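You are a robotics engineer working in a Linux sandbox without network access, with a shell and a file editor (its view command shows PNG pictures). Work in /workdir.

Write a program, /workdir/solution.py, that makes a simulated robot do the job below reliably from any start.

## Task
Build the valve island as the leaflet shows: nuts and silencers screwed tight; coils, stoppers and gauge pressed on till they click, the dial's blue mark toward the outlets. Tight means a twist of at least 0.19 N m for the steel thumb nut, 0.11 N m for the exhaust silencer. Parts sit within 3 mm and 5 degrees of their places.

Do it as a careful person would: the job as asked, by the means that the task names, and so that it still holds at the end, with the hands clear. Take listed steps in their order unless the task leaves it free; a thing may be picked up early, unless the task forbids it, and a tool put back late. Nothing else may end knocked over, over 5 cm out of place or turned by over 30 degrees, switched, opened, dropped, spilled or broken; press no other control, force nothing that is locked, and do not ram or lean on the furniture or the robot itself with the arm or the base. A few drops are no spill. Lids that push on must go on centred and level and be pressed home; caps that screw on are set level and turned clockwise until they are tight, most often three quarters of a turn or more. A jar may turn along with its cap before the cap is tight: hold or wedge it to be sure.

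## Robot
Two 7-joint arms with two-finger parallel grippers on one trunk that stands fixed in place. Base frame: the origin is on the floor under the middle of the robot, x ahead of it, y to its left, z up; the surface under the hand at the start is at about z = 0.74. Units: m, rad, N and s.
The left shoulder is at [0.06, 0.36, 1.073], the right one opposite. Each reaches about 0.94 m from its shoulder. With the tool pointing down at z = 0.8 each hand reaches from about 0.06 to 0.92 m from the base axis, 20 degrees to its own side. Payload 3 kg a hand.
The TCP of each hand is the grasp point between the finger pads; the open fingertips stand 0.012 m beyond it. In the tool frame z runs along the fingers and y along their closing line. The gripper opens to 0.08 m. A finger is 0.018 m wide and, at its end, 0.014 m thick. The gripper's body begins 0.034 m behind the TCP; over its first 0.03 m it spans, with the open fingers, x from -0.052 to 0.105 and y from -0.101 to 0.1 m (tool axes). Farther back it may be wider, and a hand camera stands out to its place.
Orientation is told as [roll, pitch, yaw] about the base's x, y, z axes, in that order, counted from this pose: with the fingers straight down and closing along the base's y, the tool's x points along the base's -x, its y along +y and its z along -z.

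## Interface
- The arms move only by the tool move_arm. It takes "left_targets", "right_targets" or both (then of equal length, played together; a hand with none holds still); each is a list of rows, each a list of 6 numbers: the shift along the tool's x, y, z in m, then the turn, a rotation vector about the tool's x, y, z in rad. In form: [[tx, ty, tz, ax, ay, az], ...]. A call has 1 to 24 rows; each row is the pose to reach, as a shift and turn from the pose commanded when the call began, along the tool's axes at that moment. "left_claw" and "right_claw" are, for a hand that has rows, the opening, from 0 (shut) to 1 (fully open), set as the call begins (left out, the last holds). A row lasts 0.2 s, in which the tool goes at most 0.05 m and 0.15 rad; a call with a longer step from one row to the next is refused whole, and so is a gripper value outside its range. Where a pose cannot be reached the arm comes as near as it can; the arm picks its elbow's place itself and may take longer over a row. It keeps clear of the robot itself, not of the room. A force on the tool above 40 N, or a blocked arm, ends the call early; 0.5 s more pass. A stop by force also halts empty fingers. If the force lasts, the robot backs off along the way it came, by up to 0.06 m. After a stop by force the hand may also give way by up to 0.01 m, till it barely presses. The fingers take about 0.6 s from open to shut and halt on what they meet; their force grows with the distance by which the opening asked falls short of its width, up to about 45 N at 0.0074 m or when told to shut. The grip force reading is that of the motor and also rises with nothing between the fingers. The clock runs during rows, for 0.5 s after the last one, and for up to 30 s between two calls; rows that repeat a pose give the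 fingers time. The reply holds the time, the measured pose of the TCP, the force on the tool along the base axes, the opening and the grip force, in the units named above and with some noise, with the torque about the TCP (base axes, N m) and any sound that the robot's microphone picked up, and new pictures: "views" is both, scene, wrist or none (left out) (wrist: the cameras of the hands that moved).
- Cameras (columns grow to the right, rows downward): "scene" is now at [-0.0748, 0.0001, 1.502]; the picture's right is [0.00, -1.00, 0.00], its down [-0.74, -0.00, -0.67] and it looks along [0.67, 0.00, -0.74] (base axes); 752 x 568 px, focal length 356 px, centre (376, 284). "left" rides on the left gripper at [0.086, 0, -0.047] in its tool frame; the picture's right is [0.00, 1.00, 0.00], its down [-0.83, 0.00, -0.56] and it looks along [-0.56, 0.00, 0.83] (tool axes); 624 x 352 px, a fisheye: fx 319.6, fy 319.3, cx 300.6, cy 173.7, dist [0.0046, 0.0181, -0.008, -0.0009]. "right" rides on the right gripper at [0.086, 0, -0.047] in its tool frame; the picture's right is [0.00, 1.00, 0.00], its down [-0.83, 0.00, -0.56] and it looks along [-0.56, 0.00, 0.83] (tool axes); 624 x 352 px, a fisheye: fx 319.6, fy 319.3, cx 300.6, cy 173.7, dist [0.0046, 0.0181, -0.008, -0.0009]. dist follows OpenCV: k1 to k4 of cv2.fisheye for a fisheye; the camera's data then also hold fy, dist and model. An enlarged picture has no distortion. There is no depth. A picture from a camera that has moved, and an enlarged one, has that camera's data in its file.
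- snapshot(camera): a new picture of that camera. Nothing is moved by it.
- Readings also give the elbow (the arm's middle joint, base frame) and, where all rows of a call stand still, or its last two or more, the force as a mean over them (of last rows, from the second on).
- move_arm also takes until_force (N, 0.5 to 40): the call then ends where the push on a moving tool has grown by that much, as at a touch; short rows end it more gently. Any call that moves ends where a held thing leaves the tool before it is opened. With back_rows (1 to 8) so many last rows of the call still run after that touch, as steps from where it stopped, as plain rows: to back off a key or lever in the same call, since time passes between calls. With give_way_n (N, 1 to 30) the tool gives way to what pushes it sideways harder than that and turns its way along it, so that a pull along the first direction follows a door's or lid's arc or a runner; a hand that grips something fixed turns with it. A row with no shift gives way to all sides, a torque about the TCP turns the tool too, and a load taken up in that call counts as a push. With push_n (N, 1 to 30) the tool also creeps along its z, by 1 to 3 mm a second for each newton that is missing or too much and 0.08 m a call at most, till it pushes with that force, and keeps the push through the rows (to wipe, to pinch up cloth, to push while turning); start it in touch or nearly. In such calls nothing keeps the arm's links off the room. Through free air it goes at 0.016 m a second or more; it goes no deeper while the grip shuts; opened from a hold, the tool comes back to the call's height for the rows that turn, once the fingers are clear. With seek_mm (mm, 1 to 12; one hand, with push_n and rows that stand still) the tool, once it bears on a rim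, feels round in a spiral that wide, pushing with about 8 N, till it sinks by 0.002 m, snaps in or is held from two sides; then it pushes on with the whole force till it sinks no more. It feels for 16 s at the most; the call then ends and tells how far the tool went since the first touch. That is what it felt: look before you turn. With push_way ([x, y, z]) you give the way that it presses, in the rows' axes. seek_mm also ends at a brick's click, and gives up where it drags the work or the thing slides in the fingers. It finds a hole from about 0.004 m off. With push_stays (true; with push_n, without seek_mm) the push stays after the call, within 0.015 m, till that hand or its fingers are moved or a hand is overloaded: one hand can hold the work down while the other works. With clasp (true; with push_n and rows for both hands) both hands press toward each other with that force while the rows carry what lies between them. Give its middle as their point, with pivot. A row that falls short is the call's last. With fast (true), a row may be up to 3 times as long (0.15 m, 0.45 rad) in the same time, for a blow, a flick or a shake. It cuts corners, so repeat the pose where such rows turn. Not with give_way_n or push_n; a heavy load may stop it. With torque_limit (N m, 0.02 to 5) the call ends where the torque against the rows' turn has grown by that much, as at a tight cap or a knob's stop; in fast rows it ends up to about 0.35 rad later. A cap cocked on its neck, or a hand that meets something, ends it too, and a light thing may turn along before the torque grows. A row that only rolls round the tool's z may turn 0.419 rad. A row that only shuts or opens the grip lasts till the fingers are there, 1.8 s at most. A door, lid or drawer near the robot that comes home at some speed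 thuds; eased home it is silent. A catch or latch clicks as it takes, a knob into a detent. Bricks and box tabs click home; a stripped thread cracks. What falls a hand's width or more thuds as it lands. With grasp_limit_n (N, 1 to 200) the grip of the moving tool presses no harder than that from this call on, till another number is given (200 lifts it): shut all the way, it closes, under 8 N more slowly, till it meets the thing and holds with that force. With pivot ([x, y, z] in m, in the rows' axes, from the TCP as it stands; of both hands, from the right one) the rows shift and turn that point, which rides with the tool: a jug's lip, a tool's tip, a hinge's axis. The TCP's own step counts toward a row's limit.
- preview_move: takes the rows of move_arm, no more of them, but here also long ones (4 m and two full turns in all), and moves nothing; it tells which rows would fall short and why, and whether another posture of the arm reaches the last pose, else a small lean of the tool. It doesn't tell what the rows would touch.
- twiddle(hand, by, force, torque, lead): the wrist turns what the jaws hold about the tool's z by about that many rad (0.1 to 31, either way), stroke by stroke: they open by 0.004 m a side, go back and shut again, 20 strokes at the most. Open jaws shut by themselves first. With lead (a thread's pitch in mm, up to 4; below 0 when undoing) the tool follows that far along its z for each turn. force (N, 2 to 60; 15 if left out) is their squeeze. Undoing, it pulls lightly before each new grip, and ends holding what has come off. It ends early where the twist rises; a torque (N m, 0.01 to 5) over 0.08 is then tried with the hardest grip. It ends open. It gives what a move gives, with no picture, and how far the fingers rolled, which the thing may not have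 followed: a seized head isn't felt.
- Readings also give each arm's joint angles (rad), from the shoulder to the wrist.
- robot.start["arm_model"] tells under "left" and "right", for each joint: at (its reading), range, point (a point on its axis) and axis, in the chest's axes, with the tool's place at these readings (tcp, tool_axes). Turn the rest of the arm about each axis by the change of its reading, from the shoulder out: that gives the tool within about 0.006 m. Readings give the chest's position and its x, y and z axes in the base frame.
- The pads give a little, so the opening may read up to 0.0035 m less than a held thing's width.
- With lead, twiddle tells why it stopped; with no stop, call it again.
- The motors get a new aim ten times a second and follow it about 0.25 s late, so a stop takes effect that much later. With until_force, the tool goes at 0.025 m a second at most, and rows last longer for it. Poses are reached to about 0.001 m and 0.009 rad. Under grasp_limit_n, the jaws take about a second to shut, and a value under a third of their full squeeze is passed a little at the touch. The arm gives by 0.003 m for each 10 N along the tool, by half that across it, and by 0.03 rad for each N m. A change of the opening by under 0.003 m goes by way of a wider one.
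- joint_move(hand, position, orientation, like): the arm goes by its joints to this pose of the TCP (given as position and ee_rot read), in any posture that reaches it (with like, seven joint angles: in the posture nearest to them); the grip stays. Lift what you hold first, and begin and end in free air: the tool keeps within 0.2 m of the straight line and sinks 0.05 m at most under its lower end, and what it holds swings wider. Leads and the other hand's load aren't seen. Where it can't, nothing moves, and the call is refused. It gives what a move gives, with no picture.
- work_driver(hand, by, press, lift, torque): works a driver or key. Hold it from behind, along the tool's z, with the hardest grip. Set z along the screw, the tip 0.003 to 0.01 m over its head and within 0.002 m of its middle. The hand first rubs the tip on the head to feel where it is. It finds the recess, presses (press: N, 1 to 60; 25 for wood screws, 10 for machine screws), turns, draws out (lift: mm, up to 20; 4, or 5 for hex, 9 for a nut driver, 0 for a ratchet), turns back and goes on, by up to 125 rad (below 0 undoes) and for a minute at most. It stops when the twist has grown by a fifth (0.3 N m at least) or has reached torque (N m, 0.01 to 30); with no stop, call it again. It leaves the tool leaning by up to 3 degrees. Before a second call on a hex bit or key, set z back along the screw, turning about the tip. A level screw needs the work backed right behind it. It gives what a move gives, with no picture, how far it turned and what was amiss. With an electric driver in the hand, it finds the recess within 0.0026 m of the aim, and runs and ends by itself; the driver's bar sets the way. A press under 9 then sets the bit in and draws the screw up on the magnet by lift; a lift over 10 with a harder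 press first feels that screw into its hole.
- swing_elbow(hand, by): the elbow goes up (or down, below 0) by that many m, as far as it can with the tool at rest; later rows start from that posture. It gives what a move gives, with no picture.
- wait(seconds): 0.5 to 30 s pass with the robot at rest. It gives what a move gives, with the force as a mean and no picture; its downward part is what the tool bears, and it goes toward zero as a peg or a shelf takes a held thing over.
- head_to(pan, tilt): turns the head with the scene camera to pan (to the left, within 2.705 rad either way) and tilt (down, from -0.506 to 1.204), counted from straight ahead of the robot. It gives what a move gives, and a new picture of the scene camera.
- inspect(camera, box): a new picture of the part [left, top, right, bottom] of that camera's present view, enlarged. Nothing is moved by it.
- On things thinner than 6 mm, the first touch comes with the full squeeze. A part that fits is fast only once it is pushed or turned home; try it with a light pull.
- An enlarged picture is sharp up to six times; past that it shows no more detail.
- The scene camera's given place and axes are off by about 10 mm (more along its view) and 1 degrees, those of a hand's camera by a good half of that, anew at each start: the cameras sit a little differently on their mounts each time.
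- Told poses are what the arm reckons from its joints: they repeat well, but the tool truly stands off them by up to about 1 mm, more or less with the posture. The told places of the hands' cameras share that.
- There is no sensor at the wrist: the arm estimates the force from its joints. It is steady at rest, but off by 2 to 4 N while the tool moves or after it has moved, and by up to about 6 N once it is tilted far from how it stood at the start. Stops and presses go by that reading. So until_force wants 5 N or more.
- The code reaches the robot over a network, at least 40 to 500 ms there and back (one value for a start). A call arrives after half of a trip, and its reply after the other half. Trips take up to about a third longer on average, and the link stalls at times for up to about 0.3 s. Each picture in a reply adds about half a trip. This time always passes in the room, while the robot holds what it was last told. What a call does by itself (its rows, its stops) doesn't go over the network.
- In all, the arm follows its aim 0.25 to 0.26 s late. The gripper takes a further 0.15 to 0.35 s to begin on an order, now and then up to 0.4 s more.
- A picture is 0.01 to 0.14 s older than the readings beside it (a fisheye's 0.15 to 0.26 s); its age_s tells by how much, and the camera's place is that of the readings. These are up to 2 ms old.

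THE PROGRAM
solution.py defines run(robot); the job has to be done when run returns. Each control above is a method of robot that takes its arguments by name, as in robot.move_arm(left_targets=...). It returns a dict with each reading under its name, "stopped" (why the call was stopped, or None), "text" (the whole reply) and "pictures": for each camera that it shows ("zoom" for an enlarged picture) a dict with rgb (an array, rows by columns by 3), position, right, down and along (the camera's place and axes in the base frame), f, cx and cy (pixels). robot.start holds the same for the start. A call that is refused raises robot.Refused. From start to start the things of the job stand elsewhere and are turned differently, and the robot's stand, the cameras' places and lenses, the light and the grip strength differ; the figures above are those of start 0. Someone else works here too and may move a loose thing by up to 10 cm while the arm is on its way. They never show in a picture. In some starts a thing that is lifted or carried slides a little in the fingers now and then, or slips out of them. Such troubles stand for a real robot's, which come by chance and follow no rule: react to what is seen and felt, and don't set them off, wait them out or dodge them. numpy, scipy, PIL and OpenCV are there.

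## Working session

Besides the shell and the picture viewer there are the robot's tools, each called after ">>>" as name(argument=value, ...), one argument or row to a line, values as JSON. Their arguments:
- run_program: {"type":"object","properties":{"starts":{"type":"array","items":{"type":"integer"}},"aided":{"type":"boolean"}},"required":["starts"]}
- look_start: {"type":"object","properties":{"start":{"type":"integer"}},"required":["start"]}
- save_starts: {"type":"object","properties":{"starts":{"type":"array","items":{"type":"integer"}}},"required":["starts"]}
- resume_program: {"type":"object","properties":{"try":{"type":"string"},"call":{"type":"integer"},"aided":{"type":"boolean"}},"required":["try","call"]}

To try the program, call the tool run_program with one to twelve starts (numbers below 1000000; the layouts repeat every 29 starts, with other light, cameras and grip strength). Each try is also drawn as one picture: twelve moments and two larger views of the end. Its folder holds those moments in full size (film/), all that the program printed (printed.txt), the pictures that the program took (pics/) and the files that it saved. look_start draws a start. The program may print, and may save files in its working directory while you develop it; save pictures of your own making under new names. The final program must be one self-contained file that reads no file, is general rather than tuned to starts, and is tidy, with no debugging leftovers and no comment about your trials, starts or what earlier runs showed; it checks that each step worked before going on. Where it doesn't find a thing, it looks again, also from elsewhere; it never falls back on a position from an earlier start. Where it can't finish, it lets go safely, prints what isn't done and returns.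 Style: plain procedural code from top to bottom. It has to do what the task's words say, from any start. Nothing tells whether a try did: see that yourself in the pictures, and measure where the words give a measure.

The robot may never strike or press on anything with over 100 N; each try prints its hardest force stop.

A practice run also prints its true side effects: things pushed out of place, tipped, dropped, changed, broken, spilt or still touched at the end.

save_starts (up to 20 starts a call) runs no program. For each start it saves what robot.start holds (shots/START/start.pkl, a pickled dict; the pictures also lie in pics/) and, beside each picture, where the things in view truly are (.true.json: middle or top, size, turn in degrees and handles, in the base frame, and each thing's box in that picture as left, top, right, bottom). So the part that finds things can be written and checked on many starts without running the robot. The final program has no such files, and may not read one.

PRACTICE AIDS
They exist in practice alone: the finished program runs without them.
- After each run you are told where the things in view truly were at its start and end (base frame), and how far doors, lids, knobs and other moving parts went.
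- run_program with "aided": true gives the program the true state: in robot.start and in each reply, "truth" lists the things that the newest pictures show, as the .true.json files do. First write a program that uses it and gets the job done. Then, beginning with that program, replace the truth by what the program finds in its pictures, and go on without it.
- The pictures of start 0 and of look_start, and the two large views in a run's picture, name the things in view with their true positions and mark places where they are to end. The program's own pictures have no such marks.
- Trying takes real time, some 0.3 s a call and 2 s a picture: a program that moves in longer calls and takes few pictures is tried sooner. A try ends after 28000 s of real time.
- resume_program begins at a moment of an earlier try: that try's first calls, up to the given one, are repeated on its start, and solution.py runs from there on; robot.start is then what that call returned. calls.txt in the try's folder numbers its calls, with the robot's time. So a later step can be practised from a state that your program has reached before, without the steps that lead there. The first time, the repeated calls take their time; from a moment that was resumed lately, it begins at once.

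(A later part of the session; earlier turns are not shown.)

```bash
cd /workdir; cat src/e_look.py src/f_plan.py
```

```text
# ---------------------------------------------------------------- looking about

def nearest_hand(point):
    return min(HANDS, key=lambda hand: length((point - shoulder(hand))[:2]))


def viewpoints(hand, target, distances, leans, nods=(0,)):
    """Reachable, clear tool poses whose camera sees the target, with their joints and costs."""
    yaw, lean, distance, nod = grid(circle(24), leans, distances, nods)
    poses = turn(z=yaw) @ turn(y=lean) @ DOWN
    eye = poses @ S.lens[hand].pose @ twist(S.mount[hand]) @ turn(x=nod)
    poses[:, :3, 3] = target - eye[:, :3, 3] - distance[:, None] * eye[:, :3, 2]
    chart()
    poses = poses[clearance(shift(z=-0.02) @ poses, hand_points(0.08, 0)) >= MARGINS[-1]]
    joints, cost = postures(hand, poses)
    good = cost < 2
    if not good.any():
        raise Trouble(f"the {hand} hand finds no place to look from")
    return poses[good], joints[good], cost[good]


def look_down_on(hand, target, distance, radius, next_joints=None):
    """A picture of the target by a hand's camera, from as steep above as is handy."""
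    poses, joints, cost = viewpoints(hand, target, (distance, 1.3 * distance), (0, 0.3, 0.6, 0.85))
    eyes = poses @ S.lens[hand].pose
    detour = length(joints - (S.joints[hand] if next_joints is None else next_joints))
    best = np.argmin(cost + 6 * eyes[:, 2, 2] + 6 * length(eyes[:, :3, 3] - target) + 0.3 * detour)
    travel(hand, poses[best], joints[best], opening=0.06)
    return photograph(hand, target, radius)


def look_aslant(hand, target):
    """A close picture of the target from another side than the one that the hand's camera is on."""
    poses, joints, cost = viewpoints(hand, target, (0.17, 0.22), (-0.3, 0, 0.3))
    novelty = length(poses[:, :3, 0] - S.tool[hand][:3, 0])
    distance = length((poses @ S.lens[hand].pose)[:, :3, 3] - target)
    best = np.argmin(cost - np.minimum(novelty, 1.3) + 10 * distance + 0.5 * S.random.random(len(cost)))
    travel(hand, poses[best], joints[best], opening=0.06)
    return photograph(hand, target, 0.09)


def calibration_views(hand):
    """Pictures of the manifold from places that differ as much as the arm allows."""
    target = moved(S.manifold.pose, np.array([[0, -20 * MM, 0]]))[0]
    poses, joints, cost = viewpoints(hand, target, (0.22, 0.28, 0.38), (-0.2, 0, 0.3, 0.6), (-0.15, 0.15))
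    distance = length((poses @ S.lens[hand].pose)[:, :3, 3] - target)
    traits = np.c_[0.7 * poses[:, :3, 0], poses[:, :3, 2], 7 * distance]
    chosen = [int(np.argmin(cost + 4 * distance + length(poses[:, :3, 2] + UP) + poses[:, 0, 0]))]
    while len(chosen) < 5:
        novelty = length(traits[:, None] - traits[chosen]).min(1)
        chosen.append(int(np.argmax(novelty - 0.3 * cost - distance)))
    views = []
    for k in sorted(chosen, key=lambda k: -joints[k, 6]):
        travel(hand, poses[k], joints[k])
        views.append(photograph(hand, target, 0.135))
    return views


def wide_view():
    """The whole bench as the head camera sees it, with the hands out of the way."""
    for hand in HANDS:
        park(hand)
    return photograph("scene", [0.68, 0.03, TABLE], 0.66)


def head_views():
    """The bench in three enlarged pictures of the head camera."""
    for hand in HANDS:
        park(hand)
    x, y = bench_middle()
    return [photograph("scene", [x, y + aside, TABLE], 0.31) for aside in (0.38, 0.01, -0.36)]


def follow_manifold():
    for part in fitted():
        part.pose = S.manifold.pose @ part.seat


def survey_bench():
    """Find the furniture of the bench and the manifold, and learn how the three cameras sit."""
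    wide = wide_view()
    S.leaflet.pose = S.manifold.pose = S.mats[0].pose = S.mats[1].pose = None
    balance([wide])
    if not (find_bench(wide) and find_manifold([wide])):
        raise Trouble("the head camera does not show the mats, the leaflet and the manifold")
    for hand in sorted(HANDS, key=lambda hand: hand == nearest_hand(S.manifold.pose[:3, 3])):
        if calibrate(calibration_views(hand)) < 0.6:
            raise Trouble(f"the {hand} camera's pictures of the manifold do not agree")
    views = [wide_view()] + head_views()
    if calibrate(views[::2]) < 0.5:
        raise Trouble("the head camera does not show the manifold where the hands saw it")
    S.leaflet.pose = S.mats[0].pose = S.mats[1].pose = None
    find_bench(views[0])
    balance(views)
    for thing in S.mats + [S.leaflet]:
        refine(thing, views, 5 * LEVEL, (6, 4, 2))
    survey(views[1:])
    sweep(tuple(MAIN_PAINT))


def survey_again():
    """Forget where the loose things were, and find them anew."""
    views = head_views()
    for part in loose():
        part.pose = None
    if not place_manifold(views[1], 6):
        if not find_manifold(views):
            raise Trouble("the head camera does not show the manifold")
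        place_manifold(views[1], 6)
    for mat in S.mats:
        maps = [clues(view, [mat]) for view in views]
        crowd = mat.pose @ twist(S.random.normal(size=(300, 6)) * 40 * LEVEL * MM_DEG * [1, 1, 1, 1, 1, 0.3])
        find = climb(mat.kind, crowd, 8 * LEVEL, views, maps)
        if find.share > share_of(mat, views, maps) + 0.1:
            mat.pose = find.pose
            refine(mat, views, 5 * LEVEL, (6, 4, 2))
    if S.doubted:
        target = middle_of(S.manifold)
        close = look_down_on(nearest_hand(target), target, 0.26, 0.14)
        place_manifold(close)
        survey([close])
        S.doubted = None
    survey(views)


def sweep(kinds, most_missing=0):
    """Search the bench with the hands' cameras for as long as too many parts of these kinds are missing."""
    for x, y in zip(*grid([0.12, -0.14], [0.42, 0.14, -0.14, -0.42])):
        if sum(part.pose is None and part.kind in kinds for part in loose()) > most_missing:
            target = np.r_[bench_middle() + [x, y], TABLE]
            survey([look_down_on(nearest_hand(target), target, 0.36, 0.2)])


def place_manifold(view, doubt=3):
    """Fit the manifold, which is known to about the doubt (mm), to a view. Tells whether it is there."""
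    before, close = S.manifold.pose, view.camera in HANDS
    best, most = before, 0.4
    for step in np.r_[0, 1.5 * doubt * MM * np.exp(1j * circle(6))]:
        S.manifold.pose = before @ shift(step.real, step.imag)
        for reaches in ((doubt + 1, 2), (1.2, 1)):
            follow_manifold()
            found = refine(S.manifold, [view], (doubt, doubt, 1 * close, 0.1 * close, 0.1 * close, doubt / 3), reaches)
        if found > most + 0.03 * bool(step):
            best, most = S.manifold.pose, found
        if most > 0.6:
            break
    log("manifold", view.camera, round(most, 2), untwist(inverse(before) @ best) / MM_DEG)  # DEV
    S.manifold.pose = frame(best[:3, 3]) @ turn(z=heading(best))
    follow_manifold()
    return best is not before


def locate(part, views):
    """Find a loose part anew, near where it was, in close views. Tells whether it is there."""
    before, spot, part.pose = part.pose, middle_of(part), None
    maps = [clues(view) for view in views]
    finds = guesses(part.kind, spot, views, maps, ground(), before)
    log("locate", part.kind, spot, " ".join(f"{tilt(f.pose) / DEG:.0f}:{f.share:.2f}/{f.edges:.2f}/{f.worth:.2f}" for f in finds[:4]))  # DEV
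    if not finds:
        return False
    part.pose, play = finds[0].pose, finds[0].play / 3
    refine(part, views, (2, 2, 1 if len(views) > 1 else 0.2, play, play, 4), (1.5, 1, 0.8))
    edges = refine(Thing(part.kind, part.pose), views[-1:], np.zeros(6), (1,), without=[part])
    if not convincing(share_of(part, views[-1:], maps[-1:]), edges):
        part.pose = None
        return False
    change = inverse(part.pose) @ before
    spin = np.arctan2(change[1, 0] - change[0, 1], change[0, 0] + change[1, 1])
    if part.kind != "valve":
        part.pose = part.pose @ turn(z=np.pi * round(spin / np.pi) if part.kind == "bar" else spin)
    if part.kind == "gauge":
        part.pose = part.pose @ turn(z=mark_angle(part, views) or 0)
    return True


def shows(view, part):
    """Whether a view has the part whole, and its middle not hidden."""
    eye, middle = eye_pose(view)[:3, 3], middle_of(part)
    distance = length(middle - eye)
    return (sees(view, middle, min(shape(part.kind).radius, 0.025) * view.f / distance)
            and cast(bodies_in(view, [part]), eye, unit(middle - eye)[None])[0][0] > distance)


def review(view, skipped):
    """Check the other loose parts that a close view shows, and look there for those that are missing."""
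    maps = [clues(view, loose())]
    for part in loose():
        if part is not skipped and part.pose is not None and shows(view, part):
            trial = Thing(part.kind, part.pose)
            edges = refine(trial, [view], 3 * LEVEL, (3, 1.5), without=[part])
            share = share_of(trial, [view], maps)
            if edges > 0.55 and convincing(share, edges) or not locate(part, [view]) and share > 0:
                part.pose = trial.pose
    survey([view])
# ---------------------------------------------------------------- planning grips

# Per part (mm): the stretch of its height that the pads take, its width between the fingers for each turn of
# the hand about it, how far over its seat it first meets something, and where it comes to rest by itself.
PARTS = {
    "valve": SimpleNamespace(stretch=(8, 30), widths=(56, 24) * 2, entry=8.5, rest=0),
    "bar": SimpleNamespace(stretch=(0, 8), widths=(18,) * 2, entry=20, rest=0),
    "nut": SimpleNamespace(stretch=(13, 25), widths=(25,) * 24, entry=12, rest=7.5),
    "silencer": SimpleNamespace(stretch=(22, 38), widths=(20.6,) * 24, entry=9, rest=4),
    "coil": SimpleNamespace(stretch=(6, 24), widths=(24,) * 24, entry=16, rest=0),
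    "stopper": SimpleNamespace(stretch=(11, 25), widths=(14.8,) * 24, entry=10, rest=0),
    "gauge": SimpleNamespace(stretch=(19, 35), widths=(40,) * 24, entry=10, rest=0),
}
VALVE_STEM = SimpleNamespace(stretch=(31, 45), widths=(9,) * 24)
STANDOFF, WIDE, NARROW = 45 * MM, 10 * MM, 6 * MM


@dataclass
class Plan:
    """How a hand takes a part (the tool's pose in the part's frame), and where to: a seat, a spot, or pushed away."""
    hand: str
    grip: np.ndarray
    width: float
    cost: float
    joints: np.ndarray
    end_joints: np.ndarray = None
    seat: np.ndarray = None
    spot: np.ndarray = None
    push: np.ndarray = None


def grips(part, pitches, by_stem=False):
    """Tool poses in a part's frame, as (turns about the part, forms of grip), with their widths and costs."""
    data = VALVE_STEM if by_stem else PARTS[part.kind]
    low, high = np.array(data.stretch) * MM
    asides = (0,) if not any(pitches) else (-11, -9.5, -8, -4, 0, 4, 8, 9.5, 11)
    pitch, height, aside = grid(np.multiply(pitches, DEG), np.arange(low - 8 * MM, high + 10 * MM, 2.2 * MM),
                                np.multiply(asides, MM))
    forms = shift(aside, 0, height) @ turn(y=pitch) @ DOWN
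    axis = moved(inverse(forms), np.outer(np.linspace(low, high, 21), UP))
    between = (abs(axis[..., 0]) < 8.5 * MM) & (abs(axis[..., 2] - 1.7 * MM) < 9 * MM)
    cover = between.mean(1) * max(1, (high - low) / 0.018)
    off_middle = abs((axis[..., 0] * between).sum(1)) / np.maximum(between.sum(1), 1)
    shallow = moved(inverse(forms), shape(part.kind).hull)[..., 2].min(1) > -0.03
    keep = shallow & (cover > (0.45 if any(pitches) else 0.25))
    forms, cost = forms[keep], (2 * (1 - np.minimum(cover, 1)) + off_middle / 0.008)[keep]
    if part.kind == "bar":
        forms = (shift(x=np.array([0, -0.04, 0.04]))[:, None] @ forms).reshape(-1, 4, 4)
        cost = np.add.outer([0, 1.5, 1.5], cost).ravel()
    yaws = circle(len(data.widths))
    if len(yaws) > 4:
        yaws = yaws + np.arctan2(part.pose[2, 1], part.pose[2, 0])
    poses = shift(y=STEM * MM * by_stem) @ turn(z=yaws)[:, None] @ forms
    widths, cost = np.broadcast_arrays(np.multiply(data.widths, MM)[:, None], cost)
    return poses, widths, cost


def room_cost(poses, widths, slack):
    """Cost of the hand's closeness to the charted things, sideways and below; infinite where it would touch."""
    cost = np.full(widths.shape, np.inf)
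    for width in np.unique(widths):
        points = hand_points(width + slack, width)
        mine = (widths == width) & (poses[..., 2, 2] < -0.4)
        margin = clearance(shift(z=-1.2 * MM) @ poses[mine], points)
        mine[mine] = margin > 0
        cost[mine] = 2 / margin[margin > 0] + 0.8 * (clearance(shift(z=-3.5 * MM) @ poses[mine], points) == 0)
    return cost


def backed_off(poses):
    return poses @ shift(z=-STANDOFF)


def hovering(poses):
    return shift(z=0.06) @ poses


def reach_cost(hand, poses, cost, offset, most=300):
    """Adds, for the cheapest poses, the cost of reaching them and of leaving them both ways.

    Also gives the joints for the offset, which is backed_off or hovering.
    """
    cost = np.where(length(poses[..., :3, 3] - 0.207 * poses[..., :3, 2] - shoulder(hand)) < 0.81, cost, np.inf)
    cost = cost + 4 * np.maximum(-poses[..., 1, 3] * np.sign(shoulder(hand)[1]), 0)
    total, joints = np.full(cost.shape, np.inf), np.zeros(cost.shape + (7,))
    best = np.argsort(cost, axis=None)[:min(most, np.isfinite(cost).sum())]
    if len(best):
        index = np.unravel_index(best, cost.shape)
        found, effort = postures(hand, poses[index])
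        for leaving in sorted((backed_off, hovering), key=lambda way: way is offset):
            joints[index], reached = solve_from(hand, leaving(poses[index]), found)
            effort = np.where(reached & arm_is_clear(hand, joints[index]), effort, np.inf)
        total[index] = cost[index] + effort
    return total, joints


def taking_cost(part, hands, poses, widths, cost):
    """For each hand, the costs and joints of taking a part by these grips."""
    tools = part.pose @ poses
    chart(without=[part])
    cost = cost + room_cost(tools, widths, WIDE) + 3 * abs(tools[..., 2, 1]) + 0.1 * S.random.random(cost.shape)
    costs = {}
    for hand in hands:
        total, joints = reach_cost(hand, tools, cost, backed_off, 600)
        costs[hand] = total + 0.05 * length(joints - S.joints[hand]), joints
    return costs


def plan_fitting(part, seat, hands=HANDS):
    """A hand and a grip that suit both where the part is and its seat, or None."""
    if seat is None or tilt(part.pose) > 40 * DEG:
        return None
    for pitches in [(0,)] if part.kind in SCREWS + ("bar",) else [(0,), (-20, -10, 10, 20)]:
        poses, widths, cost = grips(part, pitches)
        taking = taking_cost(part, hands, poses, widths, cost)
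        tools = S.manifold.pose @ seat @ poses
        room = room_cost(tools, widths, NARROW) + 6 * abs(1 + tools[..., 2, 2]) ** 0.5
        plans = []
        for hand, (first, first_joints) in taking.items():
            second, second_joints = reach_cost(hand, tools, room + np.where(np.isinf(first).all(0), np.inf, 0), hovering)
            turned = np.broadcast_to(np.arange(len(poses))[:, None], first.shape)
            if part.kind not in ("valve", "gauge"):
                turned = np.broadcast_to(np.argmin(second, 0), first.shape)
            total = first + np.take_along_axis(second, turned, 0)
            i, form = np.unravel_index(np.argmin(total), total.shape)
            j = turned[i, form]
            plans.append(Plan(hand, poses[i, form], widths[i, form], total[i, form], first_joints[i, form],
                              second_joints[j, form], seat=seat @ poses[j, form] @ inverse(poses[i, form])))
        best = min(plans, key=lambda plan: plan.cost)
        if np.isfinite(best.cost):
            return best
    return None


def free_spots(part, radius, hand):
    """Places with flat ground for this radius, and costs for crowding and for distance from a hand's shoulder."""
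    chart(without=[part])
    spots = np.c_[bench_middle() + S.random.uniform([-0.27, -0.45], [0.12, 0.45], (20000, 2)), np.zeros(20000)]
    spots[:, 2] = S.heights[map_cell(spots)]

    def rises(radii):
        distance, angle = grid(radii, circle(20))
        ring = np.c_[distance * np.cos(angle), distance * np.sin(angle), 0 * angle]
        return S.heights[map_cell(spots[:, None] + ring)] - spots[:, 2:]

    spots = spots[(abs(rises(radius * np.array([0.3, 0.6, 1]))) < 0.02 * MM).all(1) & (spots[:, 2] < TABLE + 0.03)]
    crowding = 12 * (rises(radius + np.array([0.008, 0.02, 0.035, 0.05, 0.08])) > 9 * MM).mean(1)
    distance = length((spots - shoulder(hand))[:, :2])
    return spots, crowding + 20 * np.maximum(abs(distance - 0.53) - 0.1, 0)


def plan_spot(part, seat, hand, poses, widths, cost, first_joints):
    """A free spot where a hand can set the part down, upright if it can, from one of these grips; or None."""
    next_hand = nearest_hand((S.manifold.pose if seat is None else S.manifold.pose @ seat)[:3, 3])
    model, count = shape(part.kind), 8000
    stands = {"valve": 0.036, "bar": 0.12, "coil": 0.017, "nut": 0.015}.get(part.kind, 0.011)
    for leans, radius in (((0,), stands), ((-90, 90), model.radius + 0.008), ((180,), model.radius + 0.008)):
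        spots, spot_cost = free_spots(part, radius, next_hand)
        if not len(spots):
            continue
        weights = np.exp(-spot_cost / 2) * np.where(spots[:, 2] > TABLE + MM, 4, 1)
        where = S.random.choice(len(spots), count, p=weights / weights.sum())
        which = S.random.integers(0, len(poses), count)
        level_fingers = turn(z=np.arctan2(poses[which, 0, 1], poses[which, 1, 1]))
        targets = turn(z=S.random.uniform(0, 2 * np.pi, count)) @ turn(y=S.random.choice(leans, count) * DEG)
        targets = targets @ level_fingers @ shift(*-model.middle)
        targets = frame(spots[where] - np.outer(moved(targets, model.hull)[..., 2].min(1), UP)) @ targets
        tools = targets @ poses[which]
        head_outward = (targets[:, :3, 2] * unit((spots[where] - shoulder(next_hand)) * [1, 1, 0])).sum(1)
        total = cost[which] + spot_cost[where] + head_outward + 1.5 * (1 + tools[:, 2, 2]) + 0.3 * (spots[where, 2] > TABLE + MM)
        above_table = moved(tools, hand_points(0.03, 0.03)[::4])[..., 2].min(1) > TABLE + 1.5 * MM
        hopeful = np.argsort(np.where(above_table, total, np.inf))[:min(2500, above_table.sum())]
        total = total[hopeful] + room_cost(tools[hopeful], widths[which[hopeful]], WIDE)
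        total, joints = reach_cost(hand, tools[hopeful], total, hovering, 400)
        if np.isfinite(total).any():
            best = np.argmin(total)
            k = hopeful[best]
            return Plan(hand, poses[which[k]], widths[which[k]], total[best] + abs(leans[0]) / 9,
                        first_joints[which[k]], joints[best], spot=targets[k])
    return None


def plan_staging(part, seat, hands=HANDS):
    """A way to move a part to a better place, or to turn it toward upright, or None."""
    lean = 5 * round(tilt(part.pose) / DEG / 5)
    pitches = np.arange(-180, 180, 5)
    pitches = pitches[abs(abs(pitches) - lean) <= (15 if part.kind == "bar" else 60)]
    plans = []
    for by_stem in (False, True)[:1 + (part.kind == "valve")]:
        poses, widths, cost = grips(part, pitches, by_stem)
        if lean > 40:
            level = abs((part.pose @ poses[:, 0])[:, 2, 1]) < 0.3
            poses, widths, cost = poses[level], widths[level], cost[level]
        else:
            coarse = np.argsort(cost[0] + 4 * S.random.random(poses.shape[1]))[:300]
            poses, widths, cost = poses[:, coarse], widths[:, coarse], cost[:, coarse]
        for hand, (total, joints) in taking_cost(part, hands, poses, widths, cost + 2 * by_stem).items():
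            able = np.isfinite(total)
            if able.any():
                plans.append(plan_spot(part, seat, hand, poses[able], widths[able], total[able], joints[able]))
    return min(filter(None, plans), key=lambda plan: plan.cost, default=None)


def plan_push(part, seat, hands=HANDS):
    """A way to push a part toward open ground with the shut fingertips, or None."""
    chart(without=[part])
    hull = moved(part.pose, shape(part.kind).hull)
    middle, floor, count = middle_of(part), hull[:, 2].min(), 20000
    ahead, aside, _ = turn(z=S.random.uniform(0, 2 * np.pi, count))[:, :3, :3].transpose(2, 0, 1)
    tools = turn(*S.random.normal(0, 0.3, (2, count))) @ turn(z=S.random.uniform(0, 2 * np.pi, count)) @ DOWN
    tips = moved(tools, box_points((-9, 9), (-15, 15), (-5, 12), 30))
    run_up = ((middle - hull[::5]) @ ahead.T).max(0) + (tips * ahead[:, None]).sum(2).max(1) + 3 * MM
    offside = S.random.uniform(-0.8, 0.8, count) * ((hull[::5] - middle) @ aside.T).max(0)
    tools[:, :3, 3] = middle - run_up[:, None] * ahead + offside[:, None] * aside
    tools[:, 2, 3] = floor + 5 * MM - tips[..., 2].min(1)
    pushes = S.random.uniform(0.02, 0.07, (count, 1)) * ahead
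    ring = middle + 0.04 * turn(z=circle(24))[:, :3, 0]
    crowding = (S.heights[map_cell(ring + pushes[:, None])] > floor + 9 * MM).mean(1)
    cost = abs(offside) / 0.02 + 3 * (1 + tools[:, 2, 2]) + 8 * crowding - 30 * length(pushes)
    for share in np.linspace(0, 1, 8):
        able = np.isfinite(cost)
        cost[able] += room_cost(frame(share * pushes[able]) @ tools[able], np.zeros(able.sum()), 0) / 8
        able = np.isfinite(cost)
        cost[able] += 3 * (S.heights[map_cell(hull[::5] + share * pushes[able, None])] > hull[::5, 2] + 2 * MM).mean(1)
    plans = []
    for hand in hands:
        total, joints = reach_cost(hand, tools, cost, backed_off)
        total, _ = reach_cost(hand, frame(pushes) @ tools, total, backed_off)
        best = np.argmin(total)
        if np.isfinite(total[best]):
            plans.append(Plan(hand, inverse(part.pose) @ tools[best], 0, total[best], joints[best], push=pushes[best]))
    return min(plans, key=lambda plan: plan.cost, default=None)


def plan_turning(part, seat):
    """A hand and a grip that leave much room for turning a screw that stands in its seat."""
    poses, widths, cost = grips(part, (0,))
    chart(without=[part])
    room = room_cost(S.manifold.pose @ seat @ poses, widths, NARROW)
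    cost = cost + room + 4 * np.isinf(room).mean(0) + sum(np.isinf(np.roll(room, k, 0)) for k in range(-4, 5)) / 4
    plans = []
    for hand in HANDS:
        total, joints = reach_cost(hand, part.pose @ poses, cost, backed_off)
        total += 0.1 * length(joints - S.joints[hand])
        best = np.unravel_index(np.argmin(total), total.shape)
        plans.append(Plan(hand, poses[best], widths[best], total[best], joints[best]))
    if np.isinf([plan.cost for plan in plans]).all():
        raise Trouble(f"no hand finds room to turn the {part.kind}")
    return min(plans, key=lambda plan: plan.cost)


def plan_move(part, seat, hand):
    """A plan to fit a part in the seat or, if that cannot be done, to move it; with this hand if possible."""
    for planner in (plan_fitting, plan_staging, plan_push):
        if plan := planner(part, seat, [hand]) or planner(part, seat, [other_hand(hand)]):
            return plan
    raise Trouble(f"no hand finds room to take the {part.kind}")


def shut_in(part):
    """Whether the island, once built up to this part's turn, would leave no room to take it."""
    last = max(k for k, (kind, _) in enumerate(SEATS) if kind == part.kind)
    things = S.things
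    S.things = things + [Thing(kind, shift(z=5 * MM) @ S.manifold.pose @ seat) for kind, seat in SEATS[:last]]
    plan = plan_fitting(part, SEATS[last][1]) or plan_staging(part, None)
    S.things = things
    return plan is None
```

```bash
cd /workdir; cat src/g_act.py src/h_job.py
```

```text
# ---------------------------------------------------------------- handling

PITCH = 1.25 * MM
TWISTS = {"nut": (0.3, 0.25) + (0.2,) * 6, "silencer": (0.2, 0.2) + (0.15,) * 6}


def approach(part, plan, seat):
    """Look at a part from close by, plan with what is seen, and bring the hand before it. Gives the plan."""
    views = []
    for _ in range(5):
        if not views or views[-1].camera != plan.hand:
            distance = 0.3 if part.kind == "bar" else 0.2
            views = [look_down_on(plan.hand, middle_of(part), distance, 0.55 * distance, plan.joints)]
        else:
            travel(plan.hand, backed_off(part.pose @ plan.grip), plan.joints, plan.width + WIDE)
            views = [views[0], photograph(plan.hand, middle_of(part), min(shape(part.kind).radius + 0.025, 0.08))]
        before, spot = part.pose, middle_of(part)
        if len(views) == 1 and length(spot - middle_of(S.manifold)) < 0.2:
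            place_manifold(views[0])
        if not locate(part, views):
            S.mirages.append((spot, part.kind))
            raise Trouble(f"the {part.kind} is not where it was seen before")
        change = untwist(inverse(before @ plan.grip) @ part.pose @ plan.grip)
        log("change", change / MM_DEG)  # DEV
        if len(views) == 1:
            review(views[0], part)
        elif length(change[:3]) < 3 * MM and length(change[3:]) < 6 * DEG:
            return plan
        plan = plan_move(part, seat, plan.hand)
    raise Trouble(f"the pictures of the {part.kind} do not agree")


def close_on(hand, part, grip, width):
    """Move the open hand onto a part and shut it."""
    goal = part.pose @ grip
    glide(hand, goal @ shift(z=-0.028))
    if touch(hand, goal, 10):
        raise Trouble(f"the {hand} hand met something on its way to the {part.kind}")
    set_fingers(hand, 0, force=200)
    log("shut", part.kind, S.width[hand])  # DEV
    if not -4 * MM < S.width[hand] - width < 5 * MM:
        raise Trouble(f"the fingers shut to {S.width[hand] / MM:.0f} mm on the {part.kind}")


def grasp(part, plan):
    """Take hold of a part; the pads centre and square it."""
    hand = plan.hand
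    close_on(hand, part, plan.grip, plan.width)
    slip = untwist(inverse(S.tool[hand]) @ part.pose @ plan.grip) * [1, 0, 1, 0, 1, 0]
    S.held[hand] = SimpleNamespace(part=part, pose=twist(slip) @ inverse(plan.grip), width=S.width[hand])


def lift(hand):
    """Raise the held part till it would clear anything that stands on the table."""
    part = S.held[hand].part
    lowest = moved(part.pose, shape(part.kind).hull)[:, 2].min()
    glide(hand, shift(z=max(TABLE + 0.06 - lowest, 0.03)) @ S.aim[hand], speed=0.015)


def check_hold(hand, view):
    """See how the part sits in the fingers. Tells whether the view shows that."""
    held, tool = S.held[hand], S.tool[hand]
    part = held.part
    maps = [clues(view, [part])]
    found = refine(part, [view], (0.7, 0.4, 0.4, 0.1, 0.4, 0.1), (1.5, 1), axes=tool)
    crowd = tool @ twist(S.random.normal(size=(3000, 6)) * [4, 0, 5, 0, 12, 0] * MM_DEG) @ held.pose
    guess = climb(part.kind, crowd, np.zeros(6), [view], maps, rounds=1).pose
    for start in (part.pose, guess):
        slid = Thing(part.kind, start)
        better = refine(slid, [view], (3, 0.3, 3, 0.1, 8, 0.1), (3, 2, 1), axes=tool, without=[part])
        log("  slid?", round(found, 2), round(better, 2), untwist(inverse(tool) @ slid.pose @ inverse(held.pose)) / MM_DEG)  # DEV
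        if better > found + 0.12:
            part.pose, found = slid.pose, better
    if part.kind == "gauge":
        part.pose = part.pose @ turn(z=mark_angle(part, [view]) or 0)
    log("hold", round(found, 2), round(share_of(part, [view], maps), 2), untwist(inverse(tool) @ part.pose @ inverse(held.pose)) / MM_DEG)  # DEV
    held.pose = inverse(tool) @ part.pose
    return found > 0.3 or share_of(part, [view], maps) > 0.3


def carry_over(hand, target, joints):
    """Bring the held part over a target pose, and take a picture of both."""
    travel(hand, hovering(target @ inverse(S.held[hand].pose)), joints)
    return photograph(hand, target[:3, 3] + 0.035 * UP, 0.085)


def check_room(hand, target):
    """Make sure that the hand, as it now holds the part, has room where it is to put it."""
    held = S.held[hand]
    chart(without=[held.part])
    if not clearance((target @ inverse(held.pose))[None], hand_points(S.width[hand] + NARROW / 2, S.width[hand]))[0]:
        raise Trouble(f"as the {held.part.kind} sits in the fingers, the hand has no room to put it down")


def let_go(hand, slack):
    """Open the fingers a little and draw the hand back."""
    S.held[hand] = None
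    set_fingers(hand, S.width[hand] + slack + MM, rows=3)
    if follow(hand, backed_off(S.aim[hand])[None], 0.02)["stopped"]:
        raise Trouble(f"the {hand} hand was stopped as it drew back")


def set_down(hand, plan):
    """Stand or lay the held part on the planned spot."""
    held = S.held[hand]
    check_hold(hand, carry_over(hand, plan.spot, plan.end_joints))
    check_room(hand, plan.spot)
    goal = plan.spot @ inverse(held.pose)
    glide(hand, shift(z=10 * MM) @ goal, speed=0.02)
    if not touch(hand, shift(z=-10 * MM) @ goal, 5):
        raise Trouble(f"the {held.part.kind} met no ground where it was to be set down")
    let_go(hand, WIDE)


def push_away(part, plan):
    """Push a part along the ground with the shut fingertips."""
    hand, start = plan.hand, part.pose @ plan.grip
    set_fingers(hand, 0, force=15)
    glide(hand, start, speed=0.005)
    touch(hand, frame(plan.push) @ start, 7)
    follow(hand, frame(-4 * MM * unit(plan.push)) @ S.aim[hand] @ shift(z=[0, -STANDOFF]), 0.02)
    part.pose = shift(*(S.tool[hand][:2, 3] - backed_off(start)[:2, 3])) @ part.pose


def off_seat(part, seat):
    """How far a part is from its seat: sideways, upward, in tilt and in the turn that matters for it."""
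    off = inverse(S.manifold.pose @ seat) @ part.pose
    spin = {"valve": heading(off), "gauge": heading(off), "bar": wrapped(2 * heading(off)) / 2}.get(part.kind, 0)
    return SimpleNamespace(aside=length(off[:2, 3]), height=off[2, 3], tilt=tilt(off), spin=abs(spin))


def in_seat(part, seat, play):
    """Whether a part stands straight in its seat, no more than this play above where it comes to rest."""
    off = off_seat(part, seat)
    return off.aside < 2 * MM and off.height < PARTS[part.kind].rest * MM + play and max(off.tilt, off.spin) < 4 * DEG


def line_up(hand, plan):
    """Bring the held part just over its seat."""
    held = S.held[hand]
    lift(hand)
    view = carry_over(hand, S.manifold.pose @ plan.seat, plan.end_joints)
    if not place_manifold(view):
        raise Trouble("the manifold is not where it was seen before")
    if not check_hold(hand, view):
        raise Trouble(f"the picture does not show how the {held.part.kind} sits in the fingers")
    check_room(hand, S.manifold.pose @ plan.seat)
    if held.part.kind in SCREWS and tilt(held.pose @ DOWN) > 4 * DEG:
        raise Trouble(f"the {held.part.kind} sits askew in the fingers")
    for over, speed in ((14, 0.02), (4, 0.005)):
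        height = (PARTS[held.part.kind].entry + over) * MM
        glide(hand, S.manifold.pose @ plan.seat @ shift(z=height) @ inverse(held.pose), speed)


def push_home(hand, seat):
    """Press the held part down into its seat. Tells whether it is home: a clip must click, or else stand a pull."""
    part = S.held[hand].part
    rest = PARTS[part.kind].rest * MM
    S.heard.clear()

    def gap():
        log("  at", untwist(inverse(S.manifold.pose @ seat) @ part.pose) / MM_DEG, S.heard)  # DEV
        return off_seat(part, seat).height - rest

    touch(hand, shift(z=-gap() - 5 * MM) @ S.aim[hand], 6)
    if gap() > 2 * MM:
        touch(hand, shift(z=-gap() - 6 * MM) @ S.aim[hand], 10)
    if gap() > 2.5 * MM:
        play(hand, np.tile(S.aim[hand], (2, 1, 1)), push_n=12, push_way=(-S.aim[hand][2, :3]).tolist(), seek_mm=4)
    if gap() > 3.2 * MM or part.kind not in CLIPS:
        return gap() < 3.2 * MM
    touch(hand, shift(z=-8 * MM) @ S.aim[hand], 8 if clicked() else 18)
    return clicked() or gap() < 2 * MM and touch(hand, shift(z=5 * MM) @ S.aim[hand], 5) and not S.heard


def clicked():
    return any("snap" in sound or "click" in sound for sound in S.heard)


def find_in_seat(part, seat, views):
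    """Fit a part to views of its seat, trying each height at which it may stand. Tells whether it is there."""
    expected, maps, best = off_seat(part, seat).height, [clues(view, [part]) for view in views], None
    for height in [expected] + list(np.arange(0, 9, 2) * MM):
        trial = Thing(part.kind, S.manifold.pose @ seat @ shift(z=height))
        edges = refine(trial, views, (0.5, 0.5, 1.5, 0.4, 0.4, 1), (2, 1.2, 1), without=[part])
        worth = edges + max(share_of(trial, views, maps), 0) / 2 - 8 * abs(off_seat(trial, seat).height - expected)
        if best is None or worth > best:
            part.pose, best = trial.pose, worth
        if best > 0.8:
            break
    if part.kind == "gauge":
        part.pose = part.pose @ turn(z=mark_angle(part, views) or 0)
    log("seated", part.kind, round(best, 2), round(expected / MM, 1), untwist(inverse(S.manifold.pose @ seat) @ part.pose) / MM_DEG)  # DEV
    return best > 0.5 and in_seat(part, seat, 2 * MM)


def check_seated(hand, part, seat):
    """Look at a part that was let go in its seat, in doubt from other sides too, and count it as fitted."""
    height = off_seat(part, seat).height
    part.seat, part.pose = None, S.manifold.pose @ seat @ shift(z=height)
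    for attempt in range(3):
        view = look_aslant(hand, middle_of(part)) if attempt else photograph(hand, middle_of(part), 0.08)
        place_manifold(view)
        part.pose = S.manifold.pose @ seat @ shift(z=height)
        if find_in_seat(part, seat, [view]):
            part.seat = seat @ shift(z=off_seat(part, seat).height * (part.kind in SCREWS))
            return follow_manifold()
    raise Trouble(f"the pictures do not show the {part.kind} in its seat")


def roll_range(hand, part, centre):
    """How far the hand, with open fingers, can roll back and on about a screw."""
    chart(without=[part])
    rolls = np.arange(-48, 49) * 0.1
    wrist = S.joints[hand][6] + rolls * wrist_sense(hand)
    low, high = joint_room(hand)
    margin = clearance(shift(z=-MM) @ centre @ turn(z=rolls), hand_points(S.width[hand] + NARROW + MM, S.width[hand]))
    blocked = rolls[(margin < 2) | (wrist < low[6] + 0.2) | (wrist > high[6] - 0.2) | (abs(rolls) > 4.75)]
    return blocked[blocked < 0].max() + 0.1, blocked[blocked > 0].min() - 0.1


def wrist_sense(hand):
    """1 if the last joint counts as the tool rolls about its z, else -1."""
    return np.sign(S.arm_model[hand].axis[6] @ S.arm_model[hand].tool_axes[2])


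def roll(hand, centre, start, end, step, **options):
    """Roll the tool about its axis. Gives the angle that it has reached and whether the twist stopped it."""
    end = np.clip(end, start - 19 * step, start + 19 * step)
    angles = np.linspace(start, end, int(abs(end - start) / step) + 2)
    waiting, wrist = [start] * (2 if "opening" in options else 0), S.joints[hand][6]
    stop = play(hand, centre @ turn(z=np.r_[waiting, angles]), **options)["stopped"] or ""
    if stop and "torque" not in stop:
        raise Trouble(f"the {hand} hand was stopped in a turn ({stop})")
    roughly = start + (S.joints[hand][6] - wrist) * wrist_sense(hand)
    return roughly + heading(inverse(centre @ turn(z=roughly)) @ S.aim[hand]), bool(stop)


def turn_screw(hand, part, seat, angle, twists=()):
    """Turn a gripped screw clockwise in strokes. Tells whether it has twice stood a twist.

    It is run down by the angle with a light grip, which slips once it is seated. Then the hardest grip
    tries the twists, each from a new hold, as a twist only counts from where a stroke begins.
    """
    centre, opening, now = S.aim[hand], S.width[hand] + NARROW + MM, 0.0
    first, last = roll_range(hand, part, shift(z=-off_seat(part, seat).height) @ centre)
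    log("rolls", first, last, angle)  # DEV
    if last - first < 0.5:
        raise Trouble(f"the hand has no room to turn the {part.kind}")
    while angle > 0.1:
        if last - now < 0.35:
            now, _ = roll(hand, centre, now, first, 0.41, opening=opening)
        set_fingers(hand, 0, force=15)
        stroke = min(last - now, angle, 7)
        centre = centre @ shift(z=PITCH * stroke / (2 * np.pi))
        now, _ = roll(hand, centre, now, now + stroke, 0.41)
        angle -= stroke
    stood = 0
    for torque in twists:
        now, _ = roll(hand, centre, now, np.clip(now - 0.4, first, max(first, last - 1.2)), 0.41, opening=opening)
        set_fingers(hand, 0, force=200)
        start = now  # DEV
        now, stopped = roll(hand, centre, now, min(last, now + 1.1), 0.06, torque_limit=torque)
        log("stroke", torque, round(now - start, 2), stopped, round(S.width[hand] / MM, 1))  # DEV
        stood += stopped
        if stood == 2:
            return True
    return False
# ---------------------------------------------------------------- the job

def begin(robot):
    """Set up the state from the start readings."""
    start = robot.start
    vars(S).clear()
    S.robot, S.chest, S.random = robot, np.array(start["chest position"]), np.random.default_rng(0)
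    S.arm_model = {hand: SimpleNamespace(**{key: np.array(value) for key, value in start["arm_model"][hand].items()})
                   for hand in HANDS}
    for model in S.arm_model.values():
        model.axis, model.tool_axes = unit(model.axis), Rotation.from_matrix(model.tool_axes).as_matrix()
    S.tool, S.joints, S.width, S.held, S.heard, S.mirages = {}, {}, {}, dict.fromkeys(HANDS), [], []
    S.doubted = None
    note(start)
    S.aim = dict(S.tool)
    S.lens, S.mount, S.white = {}, {}, {}
    for camera, picture in start["pictures"].items():
        view = as_view(camera, picture)
        pose = inverse(S.tool[camera]) @ view.told if camera in HANDS else view.told
        S.lens[camera] = SimpleNamespace(pose=pose, f=view.f, centre=view.centre,
                                         size=np.array(view.rgb.shape[1::-1]))
        S.mount[camera] = np.zeros(6)
    S.manifold, S.leaflet, S.mats = Thing("manifold"), Thing("leaflet"), [Thing("left mat"), Thing("right mat")]
    S.parts = [Thing(kind) for kind, _ in SEATS]
    S.things = [S.manifold, S.leaflet] + S.mats + S.parts
    chart()


def choose(kind, seat):
    """The part to take next for a seat, and a plan: one that lies on the manifold, the easiest, or one in the way."""
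    if all(part.pose is None for part in loose(kind)):
        survey(head_views())
        sweep([kind], len(loose(kind)) - 1)
    parts = [part for part in loose(kind) if part.pose is not None]
    if not parts:
        raise Trouble(f"no picture shows a loose {kind}")
    parts = [part for part in parts if on_manifold(part)] or parts
    for planner in (plan_fitting, plan_staging, plan_push):
        options = [(part, plan) for part in parts if (plan := planner(part, seat))]
        if options:
            return min(options, key=lambda option: option[1].cost)
        if planner is plan_staging:
            gaps = {other: length(middle_of(other) - middle_of(parts[0])) for other in loose() if other.pose is not None}
            for other in sorted(gaps, key=gaps.get):
                if other.kind != kind and gaps[other] < 0.1 and (plan := plan_staging(other, None)):
                    return other, plan
    raise Trouble(f"no hand finds room to take a {kind}")


def take(part, plan, seat):
    """Grasp a part; if it cannot go straight to the seat, get it to a better place. Gives the plan as carried out."""
    plan = approach(part, plan, seat)
    log("plan", part.kind, plan.hand, "fit" if plan.seat is not None else "stage" if plan.push is None else "push", round(plan.cost, 2), middle_of(part), untwist(DOWN @ plan.grip) / MM_DEG)  # DEV
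    if plan.push is not None:
        push_away(part, plan)
        return plan
    grasp(part, plan)
    if plan.spot is not None:
        lift(plan.hand)
        set_down(plan.hand, plan)
    return plan


def make_way():
    """Move the parts that the growing island would shut in while there is still room."""
    for part in loose():
        near = part.pose is not None and length(middle_of(part) - middle_of(S.manifold)) < 0.25
        if near and shut_in(part) and (plan := plan_staging(part, None)):
            take(part, plan, None)


def install(kind, seat):
    """Bring a part to its seat, by way of free spots if need be."""
    for _ in range(8):
        part, plan = choose(kind, seat)
        plan = take(part, plan, seat if part.kind == kind else None)
        if plan.seat is not None:
            break
    else:
        raise Trouble(f"no {kind} can be taken so that it fits")
    S.doubted = kind
    for attempt in range(3):
        if attempt or not in_seat(part, seat, 4 * MM):
            line_up(plan.hand, plan)
        if push_home(plan.hand, seat):
            break
    else:
        raise Trouble(f"the {kind} does not go into its seat")
    S.held[plan.hand] = None
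    if kind in SCREWS:
        turn_screw(plan.hand, part, seat, 2 * np.pi)
        part.pose = shift(z=-PITCH) @ part.pose
    let_go(plan.hand, NARROW)
    check_seated(plan.hand, part, seat)
    return part


def screw_down(part, seat, gap):
    """Turn a screw that stands in its seat till only the gap is left under it, or with no gap till it is tight."""
    for _ in range(5):
        plan = plan_turning(part, seat)
        hand = plan.hand
        travel(hand, backed_off(part.pose @ plan.grip), plan.joints, plan.width + NARROW)
        check_seated(hand, part, seat)
        way = off_seat(part, seat).height - gap
        if gap and way < 0.5 * MM:
            return
        travel(hand, backed_off(part.pose @ plan.grip), plan.joints, plan.width + NARROW)
        close_on(hand, part, plan.grip, plan.width)
        if gap:
            turn_screw(hand, part, seat, 2 * np.pi * way / PITCH)
        tight = not gap and turn_screw(hand, part, seat, 2.3 * np.pi * way / PITCH + 1, TWISTS[part.kind])
        part.pose = S.manifold.pose @ seat @ shift(z=gap)
        let_go(hand, NARROW)
        check_seated(hand, part, seat)
        way = off_seat(part, seat).height - gap
        if gap and way < 0.5 * MM or tight and way < 2.2 * MM:
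            return
    raise Trouble(f"the {part.kind} does not come tight")


def fit(kind, seat, gap):
    """One step of the job."""
    part = occupant(seat) or install(kind, seat)
    if kind in SCREWS:
        S.doubted = kind
        screw_down(part, seat, gap)
    S.doubted = None


def free_hands():
    """Put down what a hand still holds, and draw both hands back."""
    for hand in HANDS:
        held = S.held[hand]
        if held:
            lift(hand)
            plan = plan_spot(held.part, None, hand, inverse(held.pose)[None], np.array([held.width]), np.zeros(1),
                             S.joints[hand][None])
            if plan is None:
                raise Trouble(f"there is no spot to put down the {held.part.kind}")
            set_down(hand, plan)
        elif S.tool[hand][2, 3] < TABLE + 0.11:
            let_go(hand, NARROW)
    for hand in HANDS:
        park(hand)


def persist(step, *arguments):
    """Do a step; after a trouble free the hands, look at the bench again and try anew. Tells whether it worked."""
    for attempt in range(8):
        try:
            if attempt and step is not free_hands:
                free_hands()
                if step is not survey_bench:
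                    survey_again()
            step(*arguments)
            return True
        except (Trouble, S.robot.Refused) as trouble:
            print(f"Trouble: {trouble}.")
            log("TROUBLE", trouble)  # DEV
    return False


def steps():
    """The leaflet's steps. One nut alone would tip the bar, so the first stops short till the second is tight."""
    nuts = [seat for kind, seat in SEATS if kind == "nut"]
    nut_steps = [("nut", nuts[0], 0.6 * MM), ("nut", nuts[1], 0), ("nut", nuts[0], 0), ("nut", nuts[1], 0)]
    others = [(kind, seat, 0) for kind, seat in SEATS if kind != "nut"]
    return others[:5] + nut_steps + others[5:]


def run(robot):
    begin(robot)
    left = steps()
    if persist(survey_bench):
        persist(make_way)
        while left and persist(fit, *left[0]):
            left.pop(0)
    persist(free_hands)
    print("Not done: " + ", ".join(kind for kind, _, _ in left) if left else "The valve island is built.")
```

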